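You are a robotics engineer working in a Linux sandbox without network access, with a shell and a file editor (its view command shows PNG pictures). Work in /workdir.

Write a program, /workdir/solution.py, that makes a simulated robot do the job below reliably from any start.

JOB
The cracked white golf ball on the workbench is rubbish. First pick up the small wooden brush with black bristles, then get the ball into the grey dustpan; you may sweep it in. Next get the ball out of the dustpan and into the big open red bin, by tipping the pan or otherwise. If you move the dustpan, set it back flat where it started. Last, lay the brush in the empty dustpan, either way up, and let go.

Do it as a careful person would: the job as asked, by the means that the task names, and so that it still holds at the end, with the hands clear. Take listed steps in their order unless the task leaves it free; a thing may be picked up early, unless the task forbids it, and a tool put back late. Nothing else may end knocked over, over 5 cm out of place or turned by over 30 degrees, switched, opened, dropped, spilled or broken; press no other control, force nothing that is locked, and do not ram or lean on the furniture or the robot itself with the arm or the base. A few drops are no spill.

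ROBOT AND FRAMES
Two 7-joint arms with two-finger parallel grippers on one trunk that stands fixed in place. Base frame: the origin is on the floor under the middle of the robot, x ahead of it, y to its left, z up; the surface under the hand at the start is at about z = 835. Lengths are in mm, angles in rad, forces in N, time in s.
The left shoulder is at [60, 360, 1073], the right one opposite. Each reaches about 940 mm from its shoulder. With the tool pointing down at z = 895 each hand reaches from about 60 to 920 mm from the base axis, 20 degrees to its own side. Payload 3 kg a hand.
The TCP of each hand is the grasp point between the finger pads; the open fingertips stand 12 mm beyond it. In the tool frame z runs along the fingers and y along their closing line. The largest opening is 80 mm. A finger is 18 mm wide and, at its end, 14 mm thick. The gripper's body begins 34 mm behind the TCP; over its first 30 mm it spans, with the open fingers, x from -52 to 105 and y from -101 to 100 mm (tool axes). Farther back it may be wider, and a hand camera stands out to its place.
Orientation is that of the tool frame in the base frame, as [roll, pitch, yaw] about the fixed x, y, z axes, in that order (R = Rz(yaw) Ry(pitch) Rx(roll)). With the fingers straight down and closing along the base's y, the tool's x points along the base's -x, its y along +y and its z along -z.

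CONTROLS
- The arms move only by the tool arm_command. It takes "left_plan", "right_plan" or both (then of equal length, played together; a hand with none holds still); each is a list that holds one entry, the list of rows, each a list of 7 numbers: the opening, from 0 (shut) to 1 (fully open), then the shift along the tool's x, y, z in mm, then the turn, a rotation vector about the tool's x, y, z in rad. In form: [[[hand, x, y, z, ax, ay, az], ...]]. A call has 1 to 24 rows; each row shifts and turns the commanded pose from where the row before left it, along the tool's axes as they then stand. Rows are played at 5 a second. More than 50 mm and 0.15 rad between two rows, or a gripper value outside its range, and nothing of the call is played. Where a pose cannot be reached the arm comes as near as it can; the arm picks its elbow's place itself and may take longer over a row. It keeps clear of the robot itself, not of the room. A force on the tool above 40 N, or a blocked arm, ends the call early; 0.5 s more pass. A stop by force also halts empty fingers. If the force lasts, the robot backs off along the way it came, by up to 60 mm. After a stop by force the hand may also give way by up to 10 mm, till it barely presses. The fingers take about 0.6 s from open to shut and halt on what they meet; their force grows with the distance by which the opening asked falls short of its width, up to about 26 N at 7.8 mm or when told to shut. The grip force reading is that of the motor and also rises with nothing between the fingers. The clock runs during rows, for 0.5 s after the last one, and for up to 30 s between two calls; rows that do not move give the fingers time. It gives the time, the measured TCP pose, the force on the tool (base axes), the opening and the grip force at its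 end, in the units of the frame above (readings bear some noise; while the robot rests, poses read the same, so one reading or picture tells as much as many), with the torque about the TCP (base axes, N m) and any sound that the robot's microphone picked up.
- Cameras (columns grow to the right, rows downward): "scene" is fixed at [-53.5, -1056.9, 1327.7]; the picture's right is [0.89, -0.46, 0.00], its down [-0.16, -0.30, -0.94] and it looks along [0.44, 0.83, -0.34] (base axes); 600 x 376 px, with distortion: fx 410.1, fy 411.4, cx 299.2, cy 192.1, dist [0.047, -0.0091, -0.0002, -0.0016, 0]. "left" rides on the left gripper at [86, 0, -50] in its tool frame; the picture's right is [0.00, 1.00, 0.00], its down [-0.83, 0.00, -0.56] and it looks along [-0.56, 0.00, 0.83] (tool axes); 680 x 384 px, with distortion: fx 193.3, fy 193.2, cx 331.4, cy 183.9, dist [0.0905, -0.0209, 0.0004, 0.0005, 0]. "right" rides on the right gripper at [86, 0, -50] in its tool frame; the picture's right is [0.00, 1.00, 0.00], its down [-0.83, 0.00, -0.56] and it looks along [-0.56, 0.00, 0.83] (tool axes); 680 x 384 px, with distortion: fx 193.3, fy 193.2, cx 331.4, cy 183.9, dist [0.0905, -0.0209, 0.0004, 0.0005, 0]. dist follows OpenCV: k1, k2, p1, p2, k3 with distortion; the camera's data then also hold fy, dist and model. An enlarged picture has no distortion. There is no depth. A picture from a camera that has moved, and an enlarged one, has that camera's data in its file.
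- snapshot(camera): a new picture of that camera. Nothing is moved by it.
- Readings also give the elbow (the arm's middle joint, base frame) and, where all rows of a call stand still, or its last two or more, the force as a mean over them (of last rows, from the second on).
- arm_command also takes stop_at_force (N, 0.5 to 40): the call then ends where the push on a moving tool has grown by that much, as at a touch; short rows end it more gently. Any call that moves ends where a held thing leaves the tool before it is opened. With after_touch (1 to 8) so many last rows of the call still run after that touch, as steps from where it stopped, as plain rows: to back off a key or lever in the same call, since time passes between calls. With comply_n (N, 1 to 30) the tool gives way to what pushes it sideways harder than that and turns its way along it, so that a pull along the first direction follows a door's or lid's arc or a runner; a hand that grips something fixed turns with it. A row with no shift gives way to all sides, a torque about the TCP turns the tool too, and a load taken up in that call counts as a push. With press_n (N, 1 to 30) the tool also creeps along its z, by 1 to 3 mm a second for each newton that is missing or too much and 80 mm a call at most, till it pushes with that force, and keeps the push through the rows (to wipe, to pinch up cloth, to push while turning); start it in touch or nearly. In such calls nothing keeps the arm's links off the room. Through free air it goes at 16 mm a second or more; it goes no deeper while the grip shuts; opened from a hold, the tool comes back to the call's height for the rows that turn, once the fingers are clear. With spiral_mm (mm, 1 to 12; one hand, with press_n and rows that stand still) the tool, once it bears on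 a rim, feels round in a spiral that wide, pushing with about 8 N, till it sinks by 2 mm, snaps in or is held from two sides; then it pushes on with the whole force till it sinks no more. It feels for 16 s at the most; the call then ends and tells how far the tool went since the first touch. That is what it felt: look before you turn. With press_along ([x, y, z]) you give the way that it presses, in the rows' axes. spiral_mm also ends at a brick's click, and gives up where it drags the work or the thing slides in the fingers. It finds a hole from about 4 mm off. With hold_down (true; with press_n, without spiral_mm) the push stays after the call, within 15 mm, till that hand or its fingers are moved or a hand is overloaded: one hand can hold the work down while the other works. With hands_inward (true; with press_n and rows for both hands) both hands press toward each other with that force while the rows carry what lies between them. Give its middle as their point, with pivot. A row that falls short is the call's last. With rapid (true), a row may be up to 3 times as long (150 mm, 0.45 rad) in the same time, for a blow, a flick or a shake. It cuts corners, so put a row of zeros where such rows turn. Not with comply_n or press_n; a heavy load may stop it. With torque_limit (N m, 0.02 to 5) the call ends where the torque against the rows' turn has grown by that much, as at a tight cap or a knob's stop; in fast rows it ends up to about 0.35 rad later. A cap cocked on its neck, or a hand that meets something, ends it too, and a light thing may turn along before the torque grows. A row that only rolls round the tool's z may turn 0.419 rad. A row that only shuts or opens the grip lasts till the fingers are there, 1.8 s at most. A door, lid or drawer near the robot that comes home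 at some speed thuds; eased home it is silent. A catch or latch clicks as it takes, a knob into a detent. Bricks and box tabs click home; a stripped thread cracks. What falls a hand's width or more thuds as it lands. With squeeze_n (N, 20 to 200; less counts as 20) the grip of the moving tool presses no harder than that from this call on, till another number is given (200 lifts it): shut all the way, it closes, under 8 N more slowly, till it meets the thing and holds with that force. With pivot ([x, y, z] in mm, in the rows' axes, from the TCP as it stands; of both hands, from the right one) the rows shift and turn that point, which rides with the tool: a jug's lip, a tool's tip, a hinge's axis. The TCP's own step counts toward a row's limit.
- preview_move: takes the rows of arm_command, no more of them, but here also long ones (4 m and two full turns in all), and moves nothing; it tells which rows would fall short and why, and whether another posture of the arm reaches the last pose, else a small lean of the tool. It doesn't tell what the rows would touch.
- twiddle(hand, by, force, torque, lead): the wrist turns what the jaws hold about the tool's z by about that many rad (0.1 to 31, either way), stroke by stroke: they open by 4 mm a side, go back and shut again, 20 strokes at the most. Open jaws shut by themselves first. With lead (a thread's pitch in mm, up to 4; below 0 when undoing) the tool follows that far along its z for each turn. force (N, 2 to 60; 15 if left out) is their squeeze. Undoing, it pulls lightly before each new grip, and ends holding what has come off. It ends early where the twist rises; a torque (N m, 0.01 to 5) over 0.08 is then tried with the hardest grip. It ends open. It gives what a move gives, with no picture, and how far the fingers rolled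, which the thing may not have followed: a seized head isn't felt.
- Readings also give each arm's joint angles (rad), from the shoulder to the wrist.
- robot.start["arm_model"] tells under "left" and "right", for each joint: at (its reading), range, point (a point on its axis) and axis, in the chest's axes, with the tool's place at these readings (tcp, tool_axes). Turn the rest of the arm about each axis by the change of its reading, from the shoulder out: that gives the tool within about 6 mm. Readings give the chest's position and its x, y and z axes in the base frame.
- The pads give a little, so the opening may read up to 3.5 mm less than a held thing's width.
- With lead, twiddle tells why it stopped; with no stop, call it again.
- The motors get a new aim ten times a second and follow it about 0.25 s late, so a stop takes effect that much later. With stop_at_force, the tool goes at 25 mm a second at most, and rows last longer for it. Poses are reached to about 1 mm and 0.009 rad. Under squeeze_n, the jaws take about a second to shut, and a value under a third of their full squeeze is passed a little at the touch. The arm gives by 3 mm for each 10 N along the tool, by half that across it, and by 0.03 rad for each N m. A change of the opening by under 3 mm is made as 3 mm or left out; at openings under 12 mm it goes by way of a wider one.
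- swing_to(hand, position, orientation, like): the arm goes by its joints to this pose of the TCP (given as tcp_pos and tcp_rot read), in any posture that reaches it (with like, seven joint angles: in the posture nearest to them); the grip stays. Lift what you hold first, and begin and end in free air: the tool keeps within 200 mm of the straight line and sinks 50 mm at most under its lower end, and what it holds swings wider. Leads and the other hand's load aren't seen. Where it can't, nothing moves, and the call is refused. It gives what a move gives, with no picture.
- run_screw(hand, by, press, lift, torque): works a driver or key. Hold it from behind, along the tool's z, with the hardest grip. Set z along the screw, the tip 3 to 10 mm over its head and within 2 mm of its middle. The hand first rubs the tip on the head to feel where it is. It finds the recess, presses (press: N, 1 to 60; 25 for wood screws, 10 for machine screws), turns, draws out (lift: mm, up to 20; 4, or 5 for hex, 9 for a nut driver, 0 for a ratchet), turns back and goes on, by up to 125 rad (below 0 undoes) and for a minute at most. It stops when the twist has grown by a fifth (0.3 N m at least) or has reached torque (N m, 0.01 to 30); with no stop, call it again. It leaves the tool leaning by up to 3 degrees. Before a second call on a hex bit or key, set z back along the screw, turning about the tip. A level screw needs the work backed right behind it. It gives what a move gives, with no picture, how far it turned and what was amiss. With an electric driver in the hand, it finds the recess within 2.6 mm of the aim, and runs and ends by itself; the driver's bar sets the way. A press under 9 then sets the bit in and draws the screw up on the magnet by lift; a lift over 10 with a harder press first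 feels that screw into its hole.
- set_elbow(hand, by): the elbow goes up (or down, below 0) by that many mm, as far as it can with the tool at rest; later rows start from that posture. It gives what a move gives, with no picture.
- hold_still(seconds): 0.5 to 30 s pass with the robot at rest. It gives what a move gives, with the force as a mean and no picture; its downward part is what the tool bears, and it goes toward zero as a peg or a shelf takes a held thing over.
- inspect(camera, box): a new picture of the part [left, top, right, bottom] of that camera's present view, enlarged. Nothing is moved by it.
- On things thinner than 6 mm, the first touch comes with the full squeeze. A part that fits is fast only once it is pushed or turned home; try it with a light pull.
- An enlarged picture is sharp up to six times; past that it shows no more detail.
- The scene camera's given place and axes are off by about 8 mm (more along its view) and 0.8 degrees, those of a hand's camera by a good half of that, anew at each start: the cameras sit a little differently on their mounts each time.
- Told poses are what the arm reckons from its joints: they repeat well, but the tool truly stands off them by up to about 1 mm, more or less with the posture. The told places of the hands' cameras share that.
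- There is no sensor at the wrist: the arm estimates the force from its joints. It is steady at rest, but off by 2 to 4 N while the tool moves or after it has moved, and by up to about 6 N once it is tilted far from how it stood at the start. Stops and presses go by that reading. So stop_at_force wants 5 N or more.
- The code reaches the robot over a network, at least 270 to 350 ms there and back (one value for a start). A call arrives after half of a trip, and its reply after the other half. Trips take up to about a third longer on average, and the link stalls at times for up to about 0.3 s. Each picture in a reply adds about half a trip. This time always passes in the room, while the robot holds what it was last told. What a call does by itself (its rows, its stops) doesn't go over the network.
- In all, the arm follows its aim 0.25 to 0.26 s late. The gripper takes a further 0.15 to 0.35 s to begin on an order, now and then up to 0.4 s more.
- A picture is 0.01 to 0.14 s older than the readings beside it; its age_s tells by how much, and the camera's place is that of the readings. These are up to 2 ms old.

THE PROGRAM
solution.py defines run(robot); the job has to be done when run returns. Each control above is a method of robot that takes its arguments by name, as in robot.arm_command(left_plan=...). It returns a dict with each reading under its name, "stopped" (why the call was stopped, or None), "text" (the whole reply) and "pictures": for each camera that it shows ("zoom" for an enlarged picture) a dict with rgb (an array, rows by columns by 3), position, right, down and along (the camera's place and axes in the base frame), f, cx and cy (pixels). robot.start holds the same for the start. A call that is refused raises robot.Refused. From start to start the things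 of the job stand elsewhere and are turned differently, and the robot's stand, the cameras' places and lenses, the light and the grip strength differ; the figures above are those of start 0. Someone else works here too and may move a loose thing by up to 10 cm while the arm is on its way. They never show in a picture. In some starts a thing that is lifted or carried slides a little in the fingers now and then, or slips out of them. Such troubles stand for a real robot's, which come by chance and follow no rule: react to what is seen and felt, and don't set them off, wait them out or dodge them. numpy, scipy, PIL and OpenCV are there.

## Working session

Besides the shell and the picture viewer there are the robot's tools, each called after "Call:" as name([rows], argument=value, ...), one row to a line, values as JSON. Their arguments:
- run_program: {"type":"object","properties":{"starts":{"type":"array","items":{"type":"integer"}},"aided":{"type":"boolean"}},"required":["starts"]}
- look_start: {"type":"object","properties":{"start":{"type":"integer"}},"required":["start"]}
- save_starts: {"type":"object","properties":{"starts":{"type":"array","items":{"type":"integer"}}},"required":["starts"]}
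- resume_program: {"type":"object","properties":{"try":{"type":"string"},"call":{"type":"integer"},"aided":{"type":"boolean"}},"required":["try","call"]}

Start 0 reads:
time_s: 0.0
left_tcp_pos: [527.5, 121.9, 1291.6]
left_tcp_rot: [-3.141, 0.0, -3.141]
left_ft_force: [0.0, 0.0, 0.0]
left_torque: [0.0, 0.0, 0.0]
left_opening: 80.0
left_gripper_force: 0.0
left_joint angles: [0.288, -0.079, 0.173, 1.592, 0.014, 1.627, 0.461]
left_elbow: [109.8, 330.0, 1393.9]
right_tcp_pos: [426.6, -309.1, 1293.6]
right_tcp_rot: [-3.14, 0.0, -3.142]
right_ft_force: [0.0, 0.0, 0.0]
right_torque: [0.0, 0.0, 0.0]
right_opening: 80.0
right_gripper_force: 0.0
right_joint angles: [0.024, -0.548, 0.077, 2.032, 0.038, 1.656, 0.094]
right_elbow: [-34.0, -356.1, 1386.1]
chest position: [-0.1, 0.1, 1073.2]
chest axes: [[1.0, 0.0, 0.0], [0.0, 1.0, 0.0], [0.0, 0.0, 1.0]]
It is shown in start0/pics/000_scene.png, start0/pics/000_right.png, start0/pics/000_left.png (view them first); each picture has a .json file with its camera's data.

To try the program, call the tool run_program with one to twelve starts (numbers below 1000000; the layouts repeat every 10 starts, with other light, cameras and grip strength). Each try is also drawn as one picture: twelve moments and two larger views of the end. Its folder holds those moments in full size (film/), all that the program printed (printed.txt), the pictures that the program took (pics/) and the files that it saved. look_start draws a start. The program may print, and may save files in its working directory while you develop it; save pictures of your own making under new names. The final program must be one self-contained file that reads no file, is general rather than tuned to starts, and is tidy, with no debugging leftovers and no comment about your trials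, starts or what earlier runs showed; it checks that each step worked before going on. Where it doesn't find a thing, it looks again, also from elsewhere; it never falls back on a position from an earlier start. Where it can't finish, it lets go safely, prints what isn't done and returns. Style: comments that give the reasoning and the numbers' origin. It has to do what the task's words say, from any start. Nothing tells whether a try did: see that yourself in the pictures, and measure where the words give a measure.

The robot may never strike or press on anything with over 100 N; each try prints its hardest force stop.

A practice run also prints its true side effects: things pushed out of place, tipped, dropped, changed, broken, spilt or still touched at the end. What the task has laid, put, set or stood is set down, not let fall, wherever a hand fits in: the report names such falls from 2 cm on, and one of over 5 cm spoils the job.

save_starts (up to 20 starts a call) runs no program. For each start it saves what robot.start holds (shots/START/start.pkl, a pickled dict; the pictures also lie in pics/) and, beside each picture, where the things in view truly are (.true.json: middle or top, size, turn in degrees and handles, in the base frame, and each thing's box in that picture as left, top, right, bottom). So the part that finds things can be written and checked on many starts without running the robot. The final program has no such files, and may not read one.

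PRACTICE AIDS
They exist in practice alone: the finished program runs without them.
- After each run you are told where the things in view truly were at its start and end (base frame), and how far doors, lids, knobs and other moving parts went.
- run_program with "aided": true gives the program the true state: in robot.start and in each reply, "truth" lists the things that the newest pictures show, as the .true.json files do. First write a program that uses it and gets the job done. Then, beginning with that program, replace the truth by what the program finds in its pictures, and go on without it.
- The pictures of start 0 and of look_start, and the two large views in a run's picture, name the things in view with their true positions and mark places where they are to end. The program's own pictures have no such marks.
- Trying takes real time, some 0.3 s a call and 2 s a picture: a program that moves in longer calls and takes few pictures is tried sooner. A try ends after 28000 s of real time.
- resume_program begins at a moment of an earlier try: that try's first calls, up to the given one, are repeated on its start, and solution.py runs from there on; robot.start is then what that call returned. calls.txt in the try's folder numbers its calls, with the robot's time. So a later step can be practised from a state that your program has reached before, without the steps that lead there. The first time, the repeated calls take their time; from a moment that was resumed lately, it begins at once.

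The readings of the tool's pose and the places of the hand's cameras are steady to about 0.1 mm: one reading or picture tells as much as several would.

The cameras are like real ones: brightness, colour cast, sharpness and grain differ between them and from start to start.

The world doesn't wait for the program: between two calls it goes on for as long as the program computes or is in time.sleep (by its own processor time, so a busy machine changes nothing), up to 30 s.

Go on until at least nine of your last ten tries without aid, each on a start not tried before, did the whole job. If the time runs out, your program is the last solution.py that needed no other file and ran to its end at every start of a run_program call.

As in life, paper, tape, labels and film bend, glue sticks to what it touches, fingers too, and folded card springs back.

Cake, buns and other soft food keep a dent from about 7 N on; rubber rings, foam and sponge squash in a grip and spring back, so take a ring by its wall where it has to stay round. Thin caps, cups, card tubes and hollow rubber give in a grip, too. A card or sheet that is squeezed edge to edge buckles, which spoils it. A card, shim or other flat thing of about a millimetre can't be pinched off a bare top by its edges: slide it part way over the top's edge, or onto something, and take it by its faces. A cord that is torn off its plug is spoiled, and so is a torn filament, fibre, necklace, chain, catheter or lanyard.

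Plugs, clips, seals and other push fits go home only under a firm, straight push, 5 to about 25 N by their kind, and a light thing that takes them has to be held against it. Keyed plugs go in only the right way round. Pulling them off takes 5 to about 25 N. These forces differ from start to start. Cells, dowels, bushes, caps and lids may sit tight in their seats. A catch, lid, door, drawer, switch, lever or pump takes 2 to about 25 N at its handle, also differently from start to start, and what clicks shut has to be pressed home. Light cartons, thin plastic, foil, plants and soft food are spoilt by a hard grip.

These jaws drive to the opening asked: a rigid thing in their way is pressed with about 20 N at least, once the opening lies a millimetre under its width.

```bash
cd /workdir; ls -laR . | head -50; cat start0/pics/*.json; nproc; python3 -c "import cv2, scipy, numpy; print(cv2.__version__, scipy.__version__, numpy.__version__)"; pip list 2>/dev/null
```

```text
.:
total 16
drwxr-xr-x  4 agent agent 4096 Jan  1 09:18 .
drwxr-xr-x 22 root  root  4096 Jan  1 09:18 ..
drwxr-xr-x  2 agent agent 4096 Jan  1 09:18 pics
drwxr-xr-x  3 agent agent 4096 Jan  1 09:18 start0

./pics:
total 8
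drwxr-xr-x 2 agent agent 4096 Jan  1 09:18 .
drwxr-xr-x 4 agent agent 4096 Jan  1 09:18 ..

./start0:
total 12
drwxr-xr-x 3 agent agent 4096 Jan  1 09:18 .
drwxr-xr-x 4 agent agent 4096 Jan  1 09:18 ..
drwxr-xr-x 2 agent agent 4096 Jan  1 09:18 pics

./start0/pics:
total 1024
drwxr-xr-x 2 agent agent   4096 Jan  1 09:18 .
drwxr-xr-x 3 agent agent   4096 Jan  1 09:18 ..
-rw-r--r-- 1 agent agent    271 Jan  1  1970 000_left.json
-rw-r--r-- 1 agent agent 324284 Jan  1  1970 000_left.png
-rw-r--r-- 1 agent agent    274 Jan  1  1970 000_right.json
-rw-r--r-- 1 agent agent 363106 Jan  1  1970 000_right.png
-rw-r--r-- 1 agent agent    277 Jan  1  1970 000_scene.json
-rw-r--r-- 1 agent agent 333054 Jan  1  1970 000_scene.png
{"position": [440.7, 121.4, 1341.9], "right": [0.0012, 1.0, 0.0003], "down": [0.8268, -0.0011, 0.5624], "along": [0.5624, -0.0004, -0.8268], "f": 193.3, "cx": 331.4, "cy": 183.9, "fy": 193.2, "dist": [0.0905, -0.0209, 0.0004, 0.0005, 0], "model": "radial", "age_s": 0.02}{"position": [340.3, -308.4, 1344.8], "right": [0.0012, 1.0, -0.0013], "down": [0.8267, -0.0003, 0.5626], "along": [0.5626, -0.0018, -0.8267], "f": 193.3, "cx": 331.4, "cy": 183.9, "fy": 193.2, "dist": [0.0905, -0.0209, 0.0004, 0.0005, 0], "model": "radial", "age_s": 0.016}{"position": [-53.5, -1056.9, 1327.7], "right": [0.8856, -0.4644, 0.0], "down": [-0.1587, -0.3026, -0.9398], "along": [0.4364, 0.8323, -0.3417], "f": 410.1, "cx": 299.2, "cy": 192.1, "fy": 411.4, "dist": [0.047, -0.0091, -0.0002, -0.0016, 0], "model": "radial", "age_s": 0.031}2
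4.12.0 1.16.1 2.3.5
```

View /workdir/start0/pics/000_scene.png

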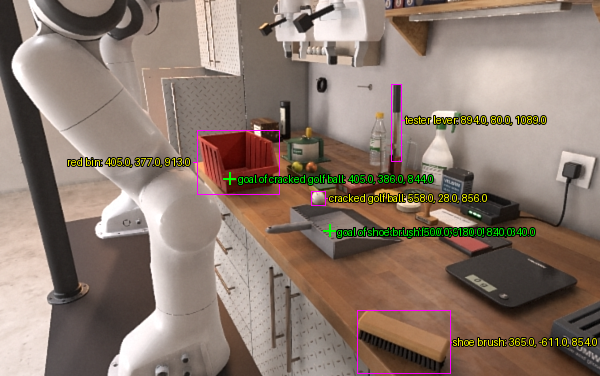

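View /workdir/start0/pics/000_right.png

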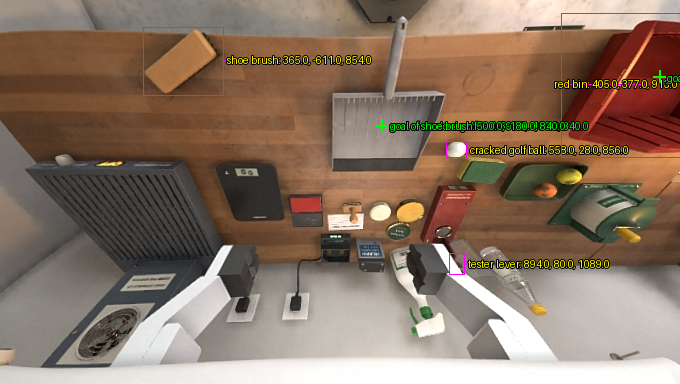

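View /workdir/start0/pics/000_left.png

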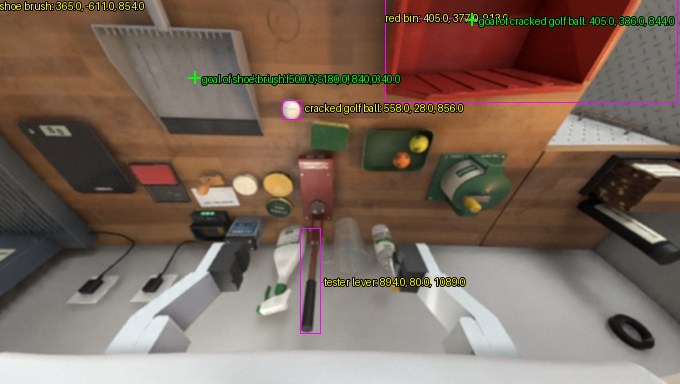

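Call:
save_starts(starts=[0,1,2,3,4,5,6,7,8,9,10,11,12,13,14,15,16,17,18,19])

```text
shots/0: start.pkl, pics/000_scene.true.json, pics/000_right.true.json, pics/000_left.true.json
shots/1: start.pkl, pics/000_scene.true.json, pics/000_right.true.json, pics/000_left.true.json
shots/2: start.pkl, pics/000_scene.true.json, pics/000_right.true.json, pics/000_left.true.json
shots/3: start.pkl, pics/000_scene.true.json, pics/000_right.true.json, pics/000_left.true.json
shots/4: start.pkl, pics/000_scene.true.json, pics/000_right.true.json, pics/000_left.true.json
shots/5: start.pkl, pics/000_scene.true.json, pics/000_right.true.json, pics/000_left.true.json
shots/6: start.pkl, pics/000_scene.true.json, pics/000_right.true.json, pics/000_left.true.json
shots/7: start.pkl, pics/000_scene.true.json, pics/000_right.true.json, pics/000_left.true.json
shots/8: start.pkl, pics/000_scene.true.json, pics/000_right.true.json, pics/000_left.true.json
shots/9: start.pkl, pics/000_scene.true.json, pics/000_right.true.json, pics/000_left.true.json
shots/10: start.pkl, pics/000_scene.true.json, pics/000_right.true.json, pics/000_left.true.json
shots/11: start.pkl, pics/000_scene.true.json, pics/000_right.true.json, pics/000_left.true.json
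shots/12: start.pkl, pics/000_scene.true.json, pics/000_right.true.json, pics/000_left.true.json
shots/13: start.pkl, pics/000_scene.true.json, pics/000_right.true.json, pics/000_left.true.json
shots/14: start.pkl, pics/000_scene.true.json, pics/000_right.true.json, pics/000_left.true.json
shots/15: start.pkl, pics/000_scene.true.json, pics/000_right.true.json, pics/000_left.true.json
shots/16: start.pkl, pics/000_scene.true.json, pics/000_right.true.json, pics/000_left.true.json
shots/17: start.pkl, pics/000_scene.true.json, pics/000_right.true.json, pics/000_left.true.json
shots/18: start.pkl, pics/000_scene.true.json, pics/000_right.true.json, pics/000_left.true.json
shots/19: start.pkl, pics/000_scene.true.json, pics/000_right.true.json, pics/000_left.true.json
```

```bash
cd /workdir; ls -R shots/0; cat shots/0/pics/*.true.json; python3 -c "
import pickle,pprint
s=pickle.load(open('shots/0/start.pkl','rb'))
for k,v in s.items():
    if k=='pictures':
        for c,p in v.items(): print(c,{a:(b if a!='rgb' else b.shape) for a,b in p.items()})
    else: print(k,repr(v))
"
```

```text
shots/0:
pics
start.pkl

shots/0/pics:
000_left.json
000_left.png
000_left.true.json
000_right.json
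000_right.png
000_right.true.json
000_scene.json
000_scene.png
000_scene.true.json
{"time_s": 0.0, "things": [{"name": "shoe brush", "centre": [365.0, -611.0, 854.0], "size": [150.0, 46.0, 38.0], "yaw": -61.0, "tilt": 0, "foot_top_z": [835.0, 873.0], "box": [-46, -36, -5, 49]}, {"name": "cracked golf ball", "centre": [558.0, 28.0, 856.0], "size": [43.0, 43.0, 43.0], "yaw": -101.0, "tilt": 0, "foot_top_z": [835.0, 878.0], "box": [282, 100, 301, 119]}, {"name": "dustpan", "top": [500.0, -180.0, 840.0], "size": [143.0, 202.0], "yaw": 0.0}, {"name": "red bin", "centre": [405.0, 377.0, 913.0], "size": [212.0, 290.0, 157.0], "yaw": 2.0, "tilt": 0, "foot_top_z": [835.0, 992.0], "handles": [[410.0, 240.0, 905.0]], "box": [385, -64, 677, 102]}, {"name": "tester lever", "centre": [894.0, 80.0, 1089.0], "handles": [[891.0, 80.0, 1146.0]], "moves": "turns", "axis": [0.0, -1.0, 0.0], "pivot": [905.0, 80.0, 926.0], "now": -0.0, "shut_open": [0.0, 88.0], "box": [300, 228, 320, 333]}]}{"time_s": 0.0, "things": [{"name": "shoe brush", "centre": [365.0, -611.0, 854.0], "size": [150.0, 46.0, 38.0], "yaw": -61.0, "tilt": 0, "foot_top_z": [835.0, 873.0], "box": [143, 27, 223, 95]}, {"name": "cracked golf ball", "centre": [558.0, 28.0, 856.0], "size": [43.0, 43.0, 43.0], "yaw": -101.0, "tilt": 0, "foot_top_z": [835.0, 878.0], "box": [446, 141, 466, 157]}, {"name": "dustpan", "top": [500.0, -180.0, 840.0], "size": [143.0, 202.0], "yaw": 0.0}, {"name": "red bin", "centre": [405.0, 377.0, 913.0], "size": [212.0, 290.0, 157.0], "yaw": 2.0, "tilt": 0, "foot_top_z": [835.0, 992.0], "handles": [[410.0, 240.0, 905.0]], "box": [561, 13, 734, 157]}, {"name": "tester lever", "centre": [894.0, 80.0, 1089.0], "handles": [[891.0, 80.0, 1146.0]], "moves": "turns", "axis": [0.0, -1.0, 0.0], "pivot": [905.0,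 80.0, 926.0], "now": -0.0, "shut_open": [0.0, 88.0], "box": [449, 253, 464, 274]}]}{"time_s": 0.0, "things": [{"name": "shoe brush", "centre": [365.0, -611.0, 854.0], "size": [150.0, 46.0, 38.0], "yaw": -61.0, "tilt": 0, "foot_top_z": [835.0, 873.0], "box": [357, 310, 450, 373]}, {"name": "cracked golf ball", "centre": [558.0, 28.0, 856.0], "size": [43.0, 43.0, 43.0], "yaw": -101.0, "tilt": 0, "foot_top_z": [835.0, 878.0], "box": [311, 191, 325, 205]}, {"name": "dustpan", "top": [500.0, -180.0, 840.0], "size": [143.0, 202.0], "yaw": 0.0}, {"name": "red bin", "centre": [405.0, 377.0, 913.0], "size": [212.0, 290.0, 157.0], "yaw": 2.0, "tilt": 0, "foot_top_z": [835.0, 992.0], "handles": [[410.0, 240.0, 905.0]], "box": [197, 130, 279, 194]}, {"name": "tester lever", "centre": [894.0, 80.0, 1089.0], "handles": [[891.0, 80.0, 1146.0]], "moves": "turns", "axis": [0.0, -1.0, 0.0], "pivot": [905.0, 80.0, 926.0], "now": -0.0, "shut_open": [0.0, 88.0], "box": [391, 84, 401, 161]}]}stopped None
text 'time_s: 0.0\nleft_tcp_pos: [527.5, 121.9, 1291.6]\nleft_tcp_rot: [-3.141, 0.0, -3.141]\nleft_ft_force: [0.0, 0.0, 0.0]\nleft_torque: [0.0, 0.0, 0.0]\nleft_opening: 80.0\nleft_gripper_force: 0.0\nleft_joint angles: [0.288, -0.079, 0.173, 1.592, 0.014, 1.627, 0.461]\nleft_elbow: [109.8, 330.0, 1393.9]\nright_tcp_pos: [426.6, -309.1, 1293.6]\nright_tcp_rot: [-3.14, 0.0, -3.142]\nright_ft_force: [0.0, 0.0, 0.0]\nright_torque: [0.0, 0.0, 0.0]\nright_opening: 80.0\nright_gripper_force: 0.0\nright_joint angles: [0.024, -0.548, 0.077, 2.032, 0.038, 1.656, 0.094]\nright_elbow: [-34.0, -356.1, 1386.1]\nchest position: [-0.1, 0.1, 1073.2]\nchest axes: [[1.0, 0.0, 0.0], [0.0, 1.0, 0.0], [0.0, 0.0, 1.0]]'
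time_s 0.0
left_tcp_pos [527.5, 121.9, 1291.6]
left_tcp_rot [-3.141, 0.0, -3.141]
left_ft_force [0.0, 0.0, 0.0]
left_torque [0.0, 0.0, 0.0]
left_opening 80.0
left_gripper_force 0.0
left_joint angles [0.288, -0.079, 0.173, 1.592, 0.014, 1.627, 0.461]
left_elbow [109.8, 330.0, 1393.9]
right_tcp_pos [426.6, -309.1, 1293.6]
right_tcp_rot [-3.14, 0.0, -3.142]
right_ft_force [0.0, 0.0, 0.0]
right_torque [0.0, 0.0, 0.0]
right_opening 80.0
right_gripper_force 0.0
right_joint angles [0.024, -0.548, 0.077, 2.032, 0.038, 1.656, 0.094]
right_elbow [-34.0, -356.1, 1386.1]
chest position [-0.1, 0.1, 1073.2]
chest axes [[1.0, 0.0, 0.0], [0.0, 1.0, 0.0], [0.0, 0.0, 1.0]]
scene {'position': array([  -53.5, -1056.9,  1327.7]), 'right': array([ 0.8856, -0.4644,  0.    ]), 'down': array([-0.1587, -0.3026, -0.9398]), 'along': array([ 0.4364,  0.8323, -0.3417]), 'f': 410.1, 'cx': 299.2, 'cy': 192.1, 'fy': 411.4, 'dist': array([ 0.047 , -0.0091, -0.0002, -0.0016,  0.    ]), 'model': 'radial', 'age_s': 0.031, 'rgb': (376, 600, 3)}
right {'position': array([ 340.3, -308.4, 1344.8]), 'right': array([ 0.0012,  1.    , -0.0013]), 'down': array([ 8.267e-01, -3.000e-04,  5.626e-01]), 'along': array([ 0.5626, -0.0018, -0.8267]), 'f': 193.3, 'cx': 331.4, 'cy': 183.9, 'fy': 193.2, 'dist': array([ 0.0905, -0.0209,  0.0004,  0.0005,  0.    ]), 'model': 'radial', 'age_s': 0.016, 'rgb': (384, 680, 3)}
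left {'position': array([ 440.7,  121.4, 1341.9]), 'right': array([1.2e-03, 1.0e+00, 3.0e-04]), 'down': array([ 0.8268, -0.0011,  0.5624]), 'along': array([ 5.624e-01, -4.000e-04, -8.268e-01]), 'f': 193.3, 'cx': 331.4, 'cy': 183.9, 'fy': 193.2, 'dist': array([ 0.0905, -0.0209,  0.0004,  0.0005,  0.    ]), 'model': 'radial', 'age_s': 0.02, 'rgb': (384, 680, 3)}
arm_model {'left': {'at': [0.28798, -0.07819, 0.17296, 1.59139, 0.01309, 1.62752, 0.46077], 'range': [[-2.86234, 2.86234], [-1.72788, 1.72788], [-2.86234, 2.86234], [0.10472, 3.03687], [-2.86234, 2.86234], [-0.57596, 3.12414], [-3.64774, 2.07694]], 'point': [[60.0, 360.0, 0.0], [60.0, 360.0, 0.0], [36.3, 367.0, 315.0], [110.0, 330.4, 321.4], [448.7, 160.9, 425.4], [448.7, 160.9, 425.4], [527.5, 121.8, 318.4]], 'axis': [[0.0, 0.0, -1.0], [0.284, 0.9588, 0.0], [0.0749, -0.0222, -0.9969], [0.4442, 0.8958, 0.0134], [-0.8941, 0.4442, -0.0564], [0.4449, 0.8956, 0.0004], [0.0, -0.0004, 1.0]], 'slides': [False, False, False, False, False, False, False], 'tcp': [527.5, 121.8, 218.4], 'tool_axes': [[-1.0, 0.0003, 0.0], [0.0003, 1.0, 0.0004], [0.0, 0.0004, -1.0]]}, 'right': {'at': [0.02496, -0.54768, 0.07749, 2.03139, 0.0391, 1.65684, 0.09495], 'range': [[-2.86234, 2.86234], [-1.72788, 1.72788], [-2.86234, 2.86234], [0.10472, 3.03687], [-2.86234, 2.86234], [-0.57596, 3.12414], [-3.64774, 2.07694]], 'point': [[60.0, -360.0, 0.0], [60.0, -360.0, 0.0], [-104.5, -364.1, 269.8], [-34.5, -356.0, 312.6], [339.1, -317.2, 427.6], [339.1, -317.2, 427.6], [426.7, -309.0, 320.6]], 'axis': [[0.0, 0.0, 1.0], [-0.025, 0.9997, 0.0], [-0.5206, -0.013, 0.8537], [-0.091, 0.995, -0.0403], [0.9919, 0.0941, 0.0857], [-0.0944, 0.9955, -0.0013], [-0.0001, -0.0013, -1.0]], 'slides': [False, False, False, False, False, False, False], 'tcp': [426.6, -309.1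, 220.6], 'tool_axes': [[-1.0, 0.0004, 0.0001], [0.0004, 1.0, -0.0013], [-0.0001, -0.0013, -1.0]]}}
```

```bash
cd /workdir; python3 -c "
import json,pickle
for i in range(20):
    seen={}
    for c in ['scene','left','right']:
        d=json.load(open(f'shots/{i}/pics/000_{c}.true.json'))
        for t in (d if isinstance(d,list) else d.get('things',d)):
            seen[t['name']]={k:v for k,v in t.items() if k not in('name','box')}
    s=pickle.load(open(f'shots/{i}/start.pkl','rb'))
    print(i, s['left_tcp_pos'], s['right_tcp_pos'], s['chest position'] if 'chest position' in s else '')
    for k,v in seen.items(): print('   ',k,v)
"
```

```text
0 [527.5, 121.9, 1291.6] [426.6, -309.1, 1293.6] [-0.1, 0.1, 1073.2]
    shoe brush {'centre': [365.0, -611.0, 854.0], 'size': [150.0, 46.0, 38.0], 'yaw': -61.0, 'tilt': 0, 'foot_top_z': [835.0, 873.0]}
    cracked golf ball {'centre': [558.0, 28.0, 856.0], 'size': [43.0, 43.0, 43.0], 'yaw': -101.0, 'tilt': 0, 'foot_top_z': [835.0, 878.0]}
    dustpan {'top': [500.0, -180.0, 840.0], 'size': [143.0, 202.0], 'yaw': 0.0}
    red bin {'centre': [405.0, 377.0, 913.0], 'size': [212.0, 290.0, 157.0], 'yaw': 2.0, 'tilt': 0, 'foot_top_z': [835.0, 992.0], 'handles': [[410.0, 240.0, 905.0]]}
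    tester lever {'centre': [894.0, 80.0, 1089.0], 'handles': [[891.0, 80.0, 1146.0]], 'moves': 'turns', 'axis': [0.0, -1.0, 0.0], 'pivot': [905.0, 80.0, 926.0], 'now': -0.0, 'shut_open': [0.0, 88.0]}
1 [559.7, 24.9, 1230.7] [408.4, -396.9, 1287.6] [0.2, -0.1, 1072.9]
    shoe brush {'centre': [336.0, -625.0, 854.0], 'size': [150.0, 46.0, 38.0], 'yaw': -33.0, 'tilt': 0, 'foot_top_z': [835.0, 873.0]}
    cracked golf ball {'centre': [349.0, 47.0, 856.0], 'size': [43.0, 43.0, 43.0], 'yaw': -67.0, 'tilt': 0, 'foot_top_z': [835.0, 878.0]}
    dustpan {'top': [450.0, -230.0, 840.0], 'size': [143.0, 202.0], 'yaw': 0.0}
    red bin {'centre': [410.0, 351.0, 913.0], 'size': [212.0, 290.0, 157.0], 'yaw': 0.0, 'tilt': 0, 'foot_top_z': [835.0, 992.0], 'handles': [[410.0, 214.0, 905.0]]}
    tester lever {'centre': [844.0, 30.0, 1089.0], 'handles': [[841.0, 30.0, 1146.0]], 'moves': 'turns', 'axis': [0.0, -1.0, 0.0], 'pivot': [855.0, 30.0, 926.0], 'now': -0.0, 'shut_open': [0.0, 88.0]}
    sponge {'centre': [575.0, 70.0, 851.0], 'corners': [[609.0, 111.0, 838.0], [550.0, 118.0, 838.0], [541.0, 29.0, 864.0], [600.0, 22.0, 838.0]], 'top_z': 867.0}
    ball sleeve {'centre': [935.0, 150.0, 1440.0], 'size': [131.0, 43.0, 43.0], 'yaw': 0.0, 'tilt': 0, 'foot_top_z': [1419.0, 1462.0]}
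    leather wax tin {'centre': [735.0, -90.0, 844.0], 'size': [90.0, 90.0, 18.0], 'yaw': -90.0, 'tilt': 0, 'foot_top_z': [835.0, 853.0]}
2 [470.8, 116.8, 1291.7] [476.4, -284.2, 1312.3] [0.2, 0.1, 1073.1]
    shoe brush {'centre': [481.0, -533.0, 854.0], 'size': [150.0, 46.0, 38.0], 'yaw': -76.0, 'tilt': 0, 'foot_top_z': [835.0, 873.0]}
    cracked golf ball {'centre': [525.0, 70.0, 856.0], 'size': [43.0, 43.0, 43.0], 'yaw': -47.0, 'tilt': 0, 'foot_top_z': [835.0, 878.0]}
    dustpan {'top': [500.0, -180.0, 840.0], 'size': [143.0, 202.0], 'yaw': 0.0}
    red bin {'centre': [396.0, 373.0, 913.0], 'size': [212.0, 290.0, 157.0], 'yaw': 0.0, 'tilt': 0, 'foot_top_z': [835.0, 992.0], 'handles': [[396.0, 236.0, 905.0]]}
3 [608.3, 222.8, 1287.4] [460.3, -311.0, 1274.2] [0.1, 0.1, 1073.0]
    shoe brush {'centre': [449.0, -582.0, 854.0], 'size': [150.0, 46.0, 38.0], 'yaw': 34.0, 'tilt': 0, 'foot_top_z': [835.0, 873.0]}
    cracked golf ball {'centre': [608.0, 10.0, 856.0], 'size': [43.0, 43.0, 43.0], 'yaw': 163.0, 'tilt': 0, 'foot_top_z': [835.0, 878.0]}
    dustpan {'top': [550.0, -180.0, 840.0], 'size': [143.0, 202.0], 'yaw': 0.0}
    red bin {'centre': [498.0, 430.0, 913.0], 'size': [212.0, 290.0, 157.0], 'yaw': 4.0, 'tilt': 0, 'foot_top_z': [835.0, 992.0], 'handles': [[509.0, 293.0, 905.0]]}
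    tester lever {'centre': [944.0, 80.0, 1089.0], 'handles': [[941.0, 80.0, 1146.0]], 'moves': 'turns', 'axis': [0.0, -1.0, 0.0], 'pivot': [955.0, 80.0, 926.0], 'now': -0.0, 'shut_open': [0.0, 88.0]}
4 [539.3, 157.5, 1311.8] [441.7, -274.2, 1211.2] [-0.0, 0.2, 1072.9]
    shoe brush {'centre': [385.0, -400.0, 854.0], 'size': [150.0, 46.0, 38.0], 'yaw': 167.0, 'tilt': 0, 'foot_top_z': [835.0, 873.0]}
    cracked golf ball {'centre': [388.0, 7.0, 856.0], 'size': [43.0, 43.0, 43.0], 'yaw': 109.0, 'tilt': 0, 'foot_top_z': [835.0, 878.0]}
    dustpan {'centre': [412.0, -180.0, 867.0], 'size': [343.0, 245.0, 64.0], 'yaw': 0.0, 'tilt': 0, 'foot_top_z': [835.0, 899.0], 'handles': [[293.0, -180.0, 884.0]]}
    red bin {'centre': [352.0, 425.0, 913.0], 'size': [212.0, 290.0, 157.0], 'yaw': 5.0, 'tilt': 0, 'foot_top_z': [835.0, 992.0], 'handles': [[364.0, 289.0, 905.0]]}
    tester lever {'centre': [844.0, 80.0, 1089.0], 'handles': [[841.0, 80.0, 1146.0]], 'moves': 'turns', 'axis': [0.0, -1.0, 0.0], 'pivot': [855.0, 80.0, 926.0], 'now': -0.0, 'shut_open': [0.0, 88.0]}
    rubber stamp {'centre': [720.0, -235.0, 873.0], 'size': [62.0, 30.0, 77.0], 'yaw': -85.0, 'tilt': 0, 'foot_top_z': [835.0, 912.0], 'handles': [[720.0, -235.0, 895.0]]}
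5 [504.7, 193.4, 1273.9] [479.9, -258.8, 1302.1] [0.2, 0.2, 1072.9]
    shoe brush {'centre': [490.0, -387.0, 854.0], 'size': [150.0, 46.0, 38.0], 'yaw': 150.0, 'tilt': 0, 'foot_top_z': [835.0, 873.0]}
    cracked golf ball {'centre': [426.0, 76.0, 856.0], 'size': [43.0, 43.0, 43.0], 'yaw': -106.0, 'tilt': 0, 'foot_top_z': [835.0, 878.0]}
    dustpan {'top': [488.0, -135.0, 840.0], 'size': [143.0, 202.0], 'yaw': -176.0}
    red bin {'centre': [510.0, 401.0, 913.0], 'size': [212.0, 290.0, 157.0], 'yaw': 0.0, 'tilt': 0, 'foot_top_z': [835.0, 992.0], 'handles': [[510.0, 264.0, 905.0]]}
6 [473.2, 108.2, 1308.6] [536.8, -315.5, 1260.8] [0.0, -0.2, 1072.9]
    shoe brush {'centre': [459.0, -519.0, 854.0], 'size': [150.0, 46.0, 38.0], 'yaw': -53.0, 'tilt': 0, 'foot_top_z': [835.0, 873.0]}
    cracked golf ball {'centre': [480.0, 117.0, 856.0], 'size': [43.0, 43.0, 43.0], 'yaw': -127.0, 'tilt': 0, 'foot_top_z': [835.0, 878.0]}
    dustpan {'centre': [493.0, -149.0, 867.0], 'size': [343.0, 245.0, 64.0], 'yaw': -36.0, 'tilt': 0, 'foot_top_z': [835.0, 899.0], 'handles': [[398.0, -79.0, 884.0]]}
    red bin {'centre': [425.0, 384.0, 913.0], 'size': [212.0, 290.0, 157.0], 'yaw': -4.0, 'tilt': 0, 'foot_top_z': [835.0, 992.0], 'handles': [[415.0, 247.0, 905.0]]}
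7 [514.0, 323.2, 1270.3] [574.0, -217.9, 1270.0] [-0.2, 0.0, 1073.0]
    shoe brush {'centre': [474.0, -348.0, 854.0], 'size': [150.0, 46.0, 38.0], 'yaw': 120.0, 'tilt': 0, 'foot_top_z': [835.0, 873.0]}
    cracked golf ball {'centre': [460.0, 160.0, 856.0], 'size': [43.0, 43.0, 43.0], 'yaw': -150.0, 'tilt': 0, 'foot_top_z': [835.0, 878.0]}
    dustpan {'centre': [462.0, -130.0, 867.0], 'size': [343.0, 245.0, 64.0], 'yaw': 0.0, 'tilt': 0, 'foot_top_z': [835.0, 899.0], 'handles': [[343.0, -130.0, 884.0]]}
    red bin {'centre': [460.0, 451.0, 913.0], 'size': [212.0, 290.0, 157.0], 'yaw': 0.0, 'tilt': 0, 'foot_top_z': [835.0, 992.0], 'handles': [[460.0, 314.0, 905.0]]}
    used golf ball {'centre': [690.0, 370.0, 860.0], 'size': [43.0, 43.0, 43.0], 'yaw': -20.0, 'tilt': 44, 'foot_top_z': [825.0, 896.0]}
8 [610.2, 221.3, 1231.8] [563.9, -316.3, 1238.7] [-0.0, -0.1, 1073.0]
    shoe brush {'centre': [472.0, -576.0, 854.0], 'size': [150.0, 46.0, 38.0], 'yaw': 158.0, 'tilt': 0, 'foot_top_z': [835.0, 873.0]}
    cracked golf ball {'centre': [515.0, 34.0, 856.0], 'size': [43.0, 43.0, 43.0], 'yaw': 109.0, 'tilt': 0, 'foot_top_z': [835.0, 878.0]}
    dustpan {'centre': [512.0, -130.0, 867.0], 'size': [343.0, 245.0, 64.0], 'yaw': 0.0, 'tilt': 0, 'foot_top_z': [835.0, 899.0], 'handles': [[393.0, -130.0, 884.0]]}
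    red bin {'centre': [463.0, 496.0, 913.0], 'size': [212.0, 290.0, 157.0], 'yaw': 13.0, 'tilt': 0, 'foot_top_z': [835.0, 992.0], 'handles': [[495.0, 363.0, 905.0]]}
    tester lever {'centre': [944.0, 130.0, 1089.0], 'handles': [[941.0, 130.0, 1146.0]], 'moves': 'turns', 'axis': [0.0, -1.0, 0.0], 'pivot': [955.0, 130.0, 926.0], 'now': -0.0, 'shut_open': [0.0, 88.0]}
    sponge {'centre': [675.0, 170.0, 851.0], 'corners': [[709.0, 211.0, 838.0], [650.0, 218.0, 838.0], [641.0, 128.0, 864.0], [700.0, 122.0, 838.0]], 'top_z': 867.0}
    used golf ball {'centre': [693.0, 404.0, 860.0], 'size': [43.0, 43.0, 43.0], 'yaw': -90.0, 'tilt': 20, 'foot_top_z': [833.0, 888.0]}
    used-ball tray {'centre': [715.0, 350.0, 849.0], 'size': [176.0, 124.0, 28.0], 'yaw': -90.0, 'tilt': 0, 'foot_top_z': [835.0, 863.0]}
9 [579.4, 153.9, 1287.2] [561.0, -352.9, 1213.9] [0.2, 0.1, 1073.2]
    shoe brush {'centre': [443.0, -586.0, 854.0], 'size': [150.0, 46.0, 38.0], 'yaw': 22.0, 'tilt': 0, 'foot_top_z': [835.0, 873.0]}
    cracked golf ball {'centre': [384.0, 106.0, 856.0], 'size': [43.0, 43.0, 43.0], 'yaw': 72.0, 'tilt': 0, 'foot_top_z': [835.0, 878.0]}
    dustpan {'centre': [491.0, -157.0, 867.0], 'size': [343.0, 245.0, 64.0], 'yaw': 81.0, 'tilt': 0, 'foot_top_z': [835.0, 899.0], 'handles': [[472.0, -274.0, 884.0]]}
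    red bin {'centre': [496.0, 426.0, 913.0], 'size': [212.0, 290.0, 157.0], 'yaw': -11.0, 'tilt': 0, 'foot_top_z': [835.0, 992.0], 'handles': [[470.0, 292.0, 905.0]]}
    tester lever {'centre': [944.0, 130.0, 1089.0], 'handles': [[941.0, 130.0, 1146.0]], 'moves': 'turns', 'axis': [0.0, -1.0, 0.0], 'pivot': [955.0, 130.0, 926.0], 'now': -0.0, 'shut_open': [0.0, 88.0]}
    bench scale tare button {'centre': [674.0, -555.0, 854.0], 'handles': [[674.0, -555.0, 856.0]], 'moves': 'slides', 'axis': [0.0, 0.0, -1.0], 'now': -0.0, 'shut_open': [0.0, 2.0]}
    bench scale {'centre': [760.0, -500.0, 844.0], 'size': [170.0, 220.0, 18.0], 'yaw': -90.0, 'tilt': 0, 'foot_top_z': [835.0, 853.0]}
    sponge {'centre': [675.0, 170.0, 851.0], 'corners': [[709.0, 211.0, 838.0], [650.0, 218.0, 838.0], [641.0, 129.0, 864.0], [700.0, 122.0, 838.0]], 'top_z': 867.0}
10 [482.5, 52.1, 1297.2] [427.1, -322.3, 1255.1] [-0.0, 0.1, 1072.9]
    shoe brush {'centre': [365.0, -611.0, 854.0], 'size': [150.0, 46.0, 38.0], 'yaw': -61.0, 'tilt': 0, 'foot_top_z': [835.0, 873.0]}
    cracked golf ball {'centre': [558.0, 28.0, 856.0], 'size': [43.0, 43.0, 43.0], 'yaw': -101.0, 'tilt': 0, 'foot_top_z': [835.0, 878.0]}
    dustpan {'centre': [462.0, -180.0, 867.0], 'size': [343.0, 245.0, 64.0], 'yaw': 0.0, 'tilt': 0, 'foot_top_z': [835.0, 899.0], 'handles': [[343.0, -180.0, 884.0]]}
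    red bin {'centre': [405.0, 377.0, 913.0], 'size': [212.0, 290.0, 157.0], 'yaw': 2.0, 'tilt': 0, 'foot_top_z': [835.0, 992.0], 'handles': [[410.0, 240.0, 905.0]]}
11 [479.9, 69.6, 1302.5] [470.8, -337.7, 1221.4] [0.0, -0.1, 1073.0]
    shoe brush {'centre': [336.0, -625.0, 854.0], 'size': [150.0, 46.0, 38.0], 'yaw': -33.0, 'tilt': 0, 'foot_top_z': [835.0, 873.0]}
    cracked golf ball {'centre': [349.0, 47.0, 856.0], 'size': [43.0, 43.0, 43.0], 'yaw': -67.0, 'tilt': 0, 'foot_top_z': [835.0, 878.0]}
    dustpan {'centre': [412.0, -230.0, 867.0], 'size': [343.0, 245.0, 64.0], 'yaw': 0.0, 'tilt': 0, 'foot_top_z': [835.0, 899.0], 'handles': [[293.0, -230.0, 884.0]]}
    red bin {'centre': [410.0, 351.0, 913.0], 'size': [212.0, 290.0, 157.0], 'yaw': 0.0, 'tilt': 0, 'foot_top_z': [835.0, 992.0], 'handles': [[410.0, 214.0, 905.0]]}
    tester lever {'centre': [844.0, 30.0, 1089.0], 'handles': [[841.0, 30.0, 1146.0]], 'moves': 'turns', 'axis': [0.0, -1.0, 0.0], 'pivot': [855.0, 30.0, 926.0], 'now': -0.0, 'shut_open': [0.0, 88.0]}
    rubber stamp {'centre': [720.0, -285.0, 873.0], 'size': [62.0, 30.0, 77.0], 'yaw': -85.0, 'tilt': 0, 'foot_top_z': [835.0, 912.0], 'handles': [[720.0, -285.0, 895.0]]}
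12 [585.2, 193.8, 1224.0] [460.2, -233.3, 1241.8] [-0.1, 0.1, 1073.0]
    shoe brush {'centre': [481.0, -533.0, 854.0], 'size': [150.0, 46.0, 38.0], 'yaw': -76.0, 'tilt': 0, 'foot_top_z': [835.0, 873.0]}
    cracked golf ball {'centre': [525.0, 70.0, 856.0], 'size': [43.0, 43.0, 43.0], 'yaw': -47.0, 'tilt': 0, 'foot_top_z': [835.0, 878.0]}
    dustpan {'centre': [462.0, -180.0, 867.0], 'size': [343.0, 245.0, 64.0], 'yaw': 0.0, 'tilt': 0, 'foot_top_z': [835.0, 899.0], 'handles': [[343.0, -180.0, 884.0]]}
    red bin {'centre': [396.0, 373.0, 913.0], 'size': [212.0, 290.0, 157.0], 'yaw': 0.0, 'tilt': 0, 'foot_top_z': [835.0, 992.0], 'handles': [[396.0, 236.0, 905.0]]}
    tester lever {'centre': [894.0, 80.0, 1089.0], 'handles': [[891.0, 80.0, 1146.0]], 'moves': 'turns', 'axis': [0.0, -1.0, 0.0], 'pivot': [905.0, 80.0, 926.0], 'now': -0.0, 'shut_open': [0.0, 88.0]}
    sponge {'centre': [625.0, 120.0, 851.0], 'corners': [[659.0, 161.0, 838.0], [600.0, 168.0, 838.0], [591.0, 78.0, 864.0], [650.0, 72.0, 838.0]], 'top_z': 867.0}
    used golf ball {'centre': [643.0, 354.0, 860.0], 'size': [43.0, 43.0, 43.0], 'yaw': -90.0, 'tilt': 20, 'foot_top_z': [833.0, 888.0]}
    used-ball tray {'centre': [665.0, 300.0, 849.0], 'size': [176.0, 124.0, 28.0], 'yaw': -90.0, 'tilt': 0, 'foot_top_z': [835.0, 863.0]}
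13 [585.5, 112.2, 1251.9] [528.7, -271.1, 1290.2] [0.1, -0.0, 1072.9]
    shoe brush {'centre': [449.0, -582.0, 854.0], 'size': [150.0, 46.0, 38.0], 'yaw': 34.0, 'tilt': 0, 'foot_top_z': [835.0, 873.0]}
    cracked golf ball {'centre': [608.0, 10.0, 856.0], 'size': [43.0, 43.0, 43.0], 'yaw': 163.0, 'tilt': 0, 'foot_top_z': [835.0, 878.0]}
    dustpan {'top': [550.0, -180.0, 840.0], 'size': [143.0, 202.0], 'yaw': 0.0}
    red bin {'centre': [498.0, 430.0, 913.0], 'size': [212.0, 290.0, 157.0], 'yaw': 4.0, 'tilt': 0, 'foot_top_z': [835.0, 992.0], 'handles': [[509.0, 293.0, 905.0]]}
    tester lever {'centre': [944.0, 80.0, 1089.0], 'handles': [[941.0, 80.0, 1146.0]], 'moves': 'turns', 'axis': [0.0, -1.0, 0.0], 'pivot': [955.0, 80.0, 926.0], 'now': -0.0, 'shut_open': [0.0, 88.0]}
    sponge {'centre': [675.0, 120.0, 851.0], 'corners': [[709.0, 161.0, 838.0], [650.0, 168.0, 838.0], [641.0, 79.0, 864.0], [700.0, 72.0, 838.0]], 'top_z': 867.0}
14 [634.1, 175.8, 1244.0] [552.4, -263.8, 1257.9] [-0.2, -0.1, 1073.0]
    shoe brush {'centre': [385.0, -400.0, 854.0], 'size': [150.0, 46.0, 38.0], 'yaw': 167.0, 'tilt': 0, 'foot_top_z': [835.0, 873.0]}
    cracked golf ball {'centre': [388.0, 7.0, 856.0], 'size': [43.0, 43.0, 43.0], 'yaw': 109.0, 'tilt': 0, 'foot_top_z': [835.0, 878.0]}
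    dustpan {'centre': [412.0, -180.0, 867.0], 'size': [343.0, 245.0, 64.0], 'yaw': 0.0, 'tilt': 0, 'foot_top_z': [835.0, 899.0], 'handles': [[293.0, -180.0, 884.0]]}
    red bin {'centre': [352.0, 425.0, 913.0], 'size': [212.0, 290.0, 157.0], 'yaw': 5.0, 'tilt': 0, 'foot_top_z': [835.0, 992.0], 'handles': [[364.0, 289.0, 905.0]]}
    tester lever {'centre': [844.0, 80.0, 1089.0], 'handles': [[841.0, 80.0, 1146.0]], 'moves': 'turns', 'axis': [0.0, -1.0, 0.0], 'pivot': [855.0, 80.0, 926.0], 'now': -0.0, 'shut_open': [0.0, 88.0]}
    lid {'centre': [950.0, 310.0, 1045.0], 'size': [32.0, 32.0, 13.0], 'yaw': -90.0, 'tilt': 0, 'foot_top_z': [1038.0, 1051.0]}
    sponge {'centre': [575.0, 120.0, 851.0], 'corners': [[609.0, 161.0, 838.0], [550.0, 168.0, 838.0], [541.0, 78.0, 864.0], [600.0, 72.0, 838.0]], 'top_z': 867.0}
    used golf ball {'centre': [593.0, 354.0, 860.0], 'size': [43.0, 43.0, 43.0], 'yaw': -90.0, 'tilt': 20, 'foot_top_z': [833.0, 888.0]}
    used-ball tray {'centre': [615.0, 300.0, 849.0], 'size': [176.0, 124.0, 28.0], 'yaw': -90.0, 'tilt': 0, 'foot_top_z': [835.0, 863.0]}
    rubber stamp {'centre': [720.0, -235.0, 873.0], 'size': [62.0, 30.0, 77.0], 'yaw': -85.0, 'tilt': 0, 'foot_top_z': [835.0, 912.0], 'handles': [[720.0, -235.0, 895.0]]}
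    spray bottle trigger {'centre': [973.0, -55.0, 1060.0], 'handles': [[975.0, -61.0, 1055.0]], 'moves': 'turns', 'axis': [0.94, 0.34, 0.0], 'pivot': [971.0, -51.0, 1083.0], 'now': -0.0, 'shut_open': [0.0, 20.0]}
15 [592.8, 178.3, 1217.2] [599.9, -332.2, 1226.5] [-0.0, 0.2, 1073.1]
    shoe brush {'centre': [490.0, -387.0, 854.0], 'size': [150.0, 46.0, 38.0], 'yaw': 150.0, 'tilt': 0, 'foot_top_z': [835.0, 873.0]}
    cracked golf ball {'centre': [426.0, 76.0, 856.0], 'size': [43.0, 43.0, 43.0], 'yaw': -106.0, 'tilt': 0, 'foot_top_z': [835.0, 878.0]}
    dustpan {'centre': [526.0, -132.0, 867.0], 'size': [343.0, 245.0, 64.0], 'yaw': -176.0, 'tilt': 0, 'foot_top_z': [835.0, 899.0], 'handles': [[644.0, -123.0, 884.0]]}
    red bin {'centre': [510.0, 401.0, 913.0], 'size': [212.0, 290.0, 157.0], 'yaw': 0.0, 'tilt': 0, 'foot_top_z': [835.0, 992.0], 'handles': [[510.0, 264.0, 905.0]]}
    sponge {'centre': [675.0, 120.0, 851.0], 'corners': [[709.0, 161.0, 838.0], [650.0, 168.0, 838.0], [641.0, 79.0, 864.0], [700.0, 72.0, 838.0]], 'top_z': 867.0}
    tester lever {'centre': [944.0, 80.0, 1089.0], 'handles': [[941.0, 80.0, 1146.0]], 'moves': 'turns', 'axis': [0.0, -1.0, 0.0], 'pivot': [955.0, 80.0, 926.0], 'now': -0.0, 'shut_open': [0.0, 88.0]}
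    used golf ball {'centre': [740.0, 320.0, 860.0], 'size': [43.0, 43.0, 43.0], 'yaw': -20.0, 'tilt': 44, 'foot_top_z': [825.0, 896.0]}
    used-ball tray {'centre': [715.0, 300.0, 849.0], 'size': [176.0, 124.0, 28.0], 'yaw': -90.0, 'tilt': 0, 'foot_top_z': [835.0, 863.0]}
    rubber stamp {'centre': [820.0, -235.0, 873.0], 'size': [62.0, 30.0, 77.0], 'yaw': -85.0, 'tilt': 0, 'foot_top_z': [835.0, 912.0], 'handles': [[820.0, -235.0, 895.0]]}
    ink pad {'centre': [840.0, -390.0, 843.0], 'size': [110.0, 144.0, 16.0], 'yaw': -90.0, 'tilt': 0, 'foot_top_z': [835.0, 851.0]}
16 [504.2, 148.1, 1256.1] [613.0, -270.8, 1286.4] [0.1, 0.1, 1073.1]
    shoe brush {'centre': [459.0, -519.0, 854.0], 'size': [150.0, 46.0, 38.0], 'yaw': -53.0, 'tilt': 0, 'foot_top_z': [835.0, 873.0]}
    cracked golf ball {'centre': [480.0, 117.0, 856.0], 'size': [43.0, 43.0, 43.0], 'yaw': -127.0, 'tilt': 0, 'foot_top_z': [835.0, 878.0]}
    dustpan {'top': [524.0, -171.0, 840.0], 'size': [143.0, 202.0], 'yaw': -36.0}
    red bin {'centre': [425.0, 384.0, 913.0], 'size': [212.0, 290.0, 157.0], 'yaw': -4.0, 'tilt': 0, 'foot_top_z': [835.0, 992.0], 'handles': [[415.0, 247.0, 905.0]]}
    sponge {'centre': [625.0, 120.0, 851.0], 'corners': [[659.0, 161.0, 838.0], [600.0, 168.0, 838.0], [591.0, 78.0, 864.0], [650.0, 72.0, 838.0]], 'top_z': 867.0}
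    tester lever {'centre': [894.0, 80.0, 1089.0], 'handles': [[891.0, 80.0, 1146.0]], 'moves': 'turns', 'axis': [0.0, -1.0, 0.0], 'pivot': [905.0, 80.0, 926.0], 'now': -0.0, 'shut_open': [0.0, 88.0]}
17 [502.6, 211.1, 1289.7] [560.2, -131.1, 1297.4] [-0.1, 0.1, 1073.1]
    shoe brush {'centre': [474.0, -348.0, 854.0], 'size': [150.0, 46.0, 38.0], 'yaw': 120.0, 'tilt': 0, 'foot_top_z': [835.0, 873.0]}
    cracked golf ball {'centre': [460.0, 160.0, 856.0], 'size': [43.0, 43.0, 43.0], 'yaw': -150.0, 'tilt': 0, 'foot_top_z': [835.0, 878.0]}
    dustpan {'top': [500.0, -130.0, 840.0], 'size': [143.0, 202.0], 'yaw': 0.0}
    red bin {'centre': [460.0, 451.0, 913.0], 'size': [212.0, 290.0, 157.0], 'yaw': 0.0, 'tilt': 0, 'foot_top_z': [835.0, 992.0], 'handles': [[460.0, 314.0, 905.0]]}
    tester lever {'centre': [894.0, 130.0, 1089.0], 'handles': [[891.0, 130.0, 1146.0]], 'moves': 'turns', 'axis': [0.0, -1.0, 0.0], 'pivot': [905.0, 130.0, 926.0], 'now': -0.0, 'shut_open': [0.0, 88.0]}
18 [512.6, 203.7, 1256.4] [560.8, -240.7, 1308.2] [0.1, -0.0, 1073.1]
    shoe brush {'centre': [472.0, -576.0, 854.0], 'size': [150.0, 46.0, 38.0], 'yaw': 158.0, 'tilt': 0, 'foot_top_z': [835.0, 873.0]}
    cracked golf ball {'centre': [515.0, 34.0, 856.0], 'size': [43.0, 43.0, 43.0], 'yaw': 109.0, 'tilt': 0, 'foot_top_z': [835.0, 878.0]}
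    dustpan {'top': [550.0, -130.0, 840.0], 'size': [143.0, 202.0], 'yaw': 0.0}
    red bin {'centre': [463.0, 496.0, 913.0], 'size': [212.0, 290.0, 157.0], 'yaw': 13.0, 'tilt': 0, 'foot_top_z': [835.0, 992.0], 'handles': [[495.0, 363.0, 905.0]]}
    sponge {'centre': [675.0, 170.0, 851.0], 'corners': [[709.0, 211.0, 838.0], [650.0, 218.0, 838.0], [641.0, 129.0, 864.0], [700.0, 122.0, 838.0]], 'top_z': 867.0}
19 [641.2, 278.0, 1243.8] [465.4, -253.4, 1305.7] [0.1, -0.1, 1073.0]
    shoe brush {'centre': [443.0, -586.0, 854.0], 'size': [150.0, 46.0, 38.0], 'yaw': 21.0, 'tilt': 0, 'foot_top_z': [835.0, 873.0]}
    cracked golf ball {'centre': [384.0, 106.0, 856.0], 'size': [43.0, 43.0, 43.0], 'yaw': 72.0, 'tilt': 0, 'foot_top_z': [835.0, 878.0]}
    dustpan {'top': [497.0, -120.0, 840.0], 'size': [143.0, 202.0], 'yaw': 81.0}
    red bin {'centre': [496.0, 426.0, 913.0], 'size': [212.0, 290.0, 157.0], 'yaw': -11.0, 'tilt': 0, 'foot_top_z': [835.0, 992.0], 'handles': [[470.0, 292.0, 905.0]]}
    tester lever {'centre': [944.0, 130.0, 1089.0], 'handles': [[941.0, 130.0, 1146.0]], 'moves': 'turns', 'axis': [0.0, -1.0, 0.0], 'pivot': [955.0, 130.0, 926.0], 'now': -0.0, 'shut_open': [0.0, 88.0]}
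    used golf ball {'centre': [693.0, 404.0, 860.0], 'size': [43.0, 43.0, 43.0], 'yaw': -90.0, 'tilt': 20, 'foot_top_z': [833.0, 888.0]}
    sponge {'centre': [675.0, 170.0, 851.0], 'corners': [[709.0, 211.0, 838.0], [650.0, 218.0, 838.0], [641.0, 128.0, 864.0], [700.0, 122.0, 838.0]], 'top_z': 867.0}
    used-ball tray {'centre': [715.0, 350.0, 849.0], 'size': [176.0, 124.0, 28.0], 'yaw': -90.0, 'tilt': 0, 'foot_top_z': [835.0, 863.0]}
    ball sleeve {'centre': [1035.0, 195.0, 1440.0], 'size': [131.0, 43.0, 43.0], 'yaw': 0.0, 'tilt': 0, 'foot_top_z': [1419.0, 1462.0]}
```

```bash
cd /workdir; mkdir -p v; python3 -c "
import pickle,cv2,numpy as np
for g in range(0,10,2):
    rows=[]
    for i in range(g,g+2):
        s=pickle.load(open(f'shots/{i}/start.pkl','rb'))
        p=s['pictures']
        a=np.zeros((384,600,3),np.uint8); sc=p['scene']['rgb']; a[:sc.shape[0],:min(600,sc.shape[1])]=sc[:384,:600]
        rows.append(np.hstack([a,p['right']['rgb'],p['left']['rgb']]))
        print(i,p['scene']['position'],p['scene']['along'],p['scene']['f'],sc.shape,p['right']['f'],p['right']['dist'])
    cv2.imwrite(f'v/m{g}.png',np.vstack(rows)[:,:,::-1])
"
```

```text
0 [  -53.5 -1056.9  1327.7] [ 0.4364  0.8323 -0.3417] 410.1 (376, 600, 3) 193.3 [ 0.0905 -0.0209  0.0004  0.0005  0.    ]
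1 [   18.1 -1098.3  1294.4] [ 0.3575  0.8767 -0.322 ] 408.4 (376, 600, 3) 193.3 [ 0.0905 -0.0209  0.0004  0.0005  0.    ]
2 [ 795.1  881.  1364.7] [-0.5185 -0.7994 -0.3035] 503.2 (376, 600, 3) 193.3 [ 0.0905 -0.0209  0.0004  0.0005  0.    ]
3 [ 888.8 -955.4 1432.8] [-0.51    0.7256 -0.4619] 346.1 (376, 600, 3) 193.3 [ 0.0905 -0.0209  0.0004  0.0005  0.    ]
4 [ 686.6  925.7 1468.3] [-0.4542 -0.7664 -0.4542] 503.2 (376, 600, 3) 193.3 [ 0.0905 -0.0209  0.0004  0.0005  0.    ]
5 [ -32.5  915.4 1355.6] [ 0.4716 -0.8246 -0.3123] 503.2 (376, 600, 3) 193.3 [ 0.0905 -0.0209  0.0004  0.0005  0.    ]
6 [  55.1 -965.5 1401.9] [ 0.4271  0.808  -0.4059] 391.8 (376, 600, 3) 193.3 [ 0.0905 -0.0209  0.0004  0.0005  0.    ]
7 [ 429.9 1010.4 1481.5] [-0.0938 -0.8506 -0.5173] 452.6 (376, 600, 3) 193.3 [ 0.0905 -0.0209  0.0004  0.0005  0.    ]
8 [  302.2 -1074.6  1341. ] [ 0.1394  0.9141 -0.3808] 370.2 (376, 600, 3) 193.3 [ 0.0905 -0.0209  0.0004  0.0005  0.    ]
9 [   29.2 -1005.6  1411. ] [ 0.4549  0.7861 -0.4184] 379.7 (376, 600, 3) 193.3 [ 0.0905 -0.0209  0.0004  0.0005  0.    ]
```

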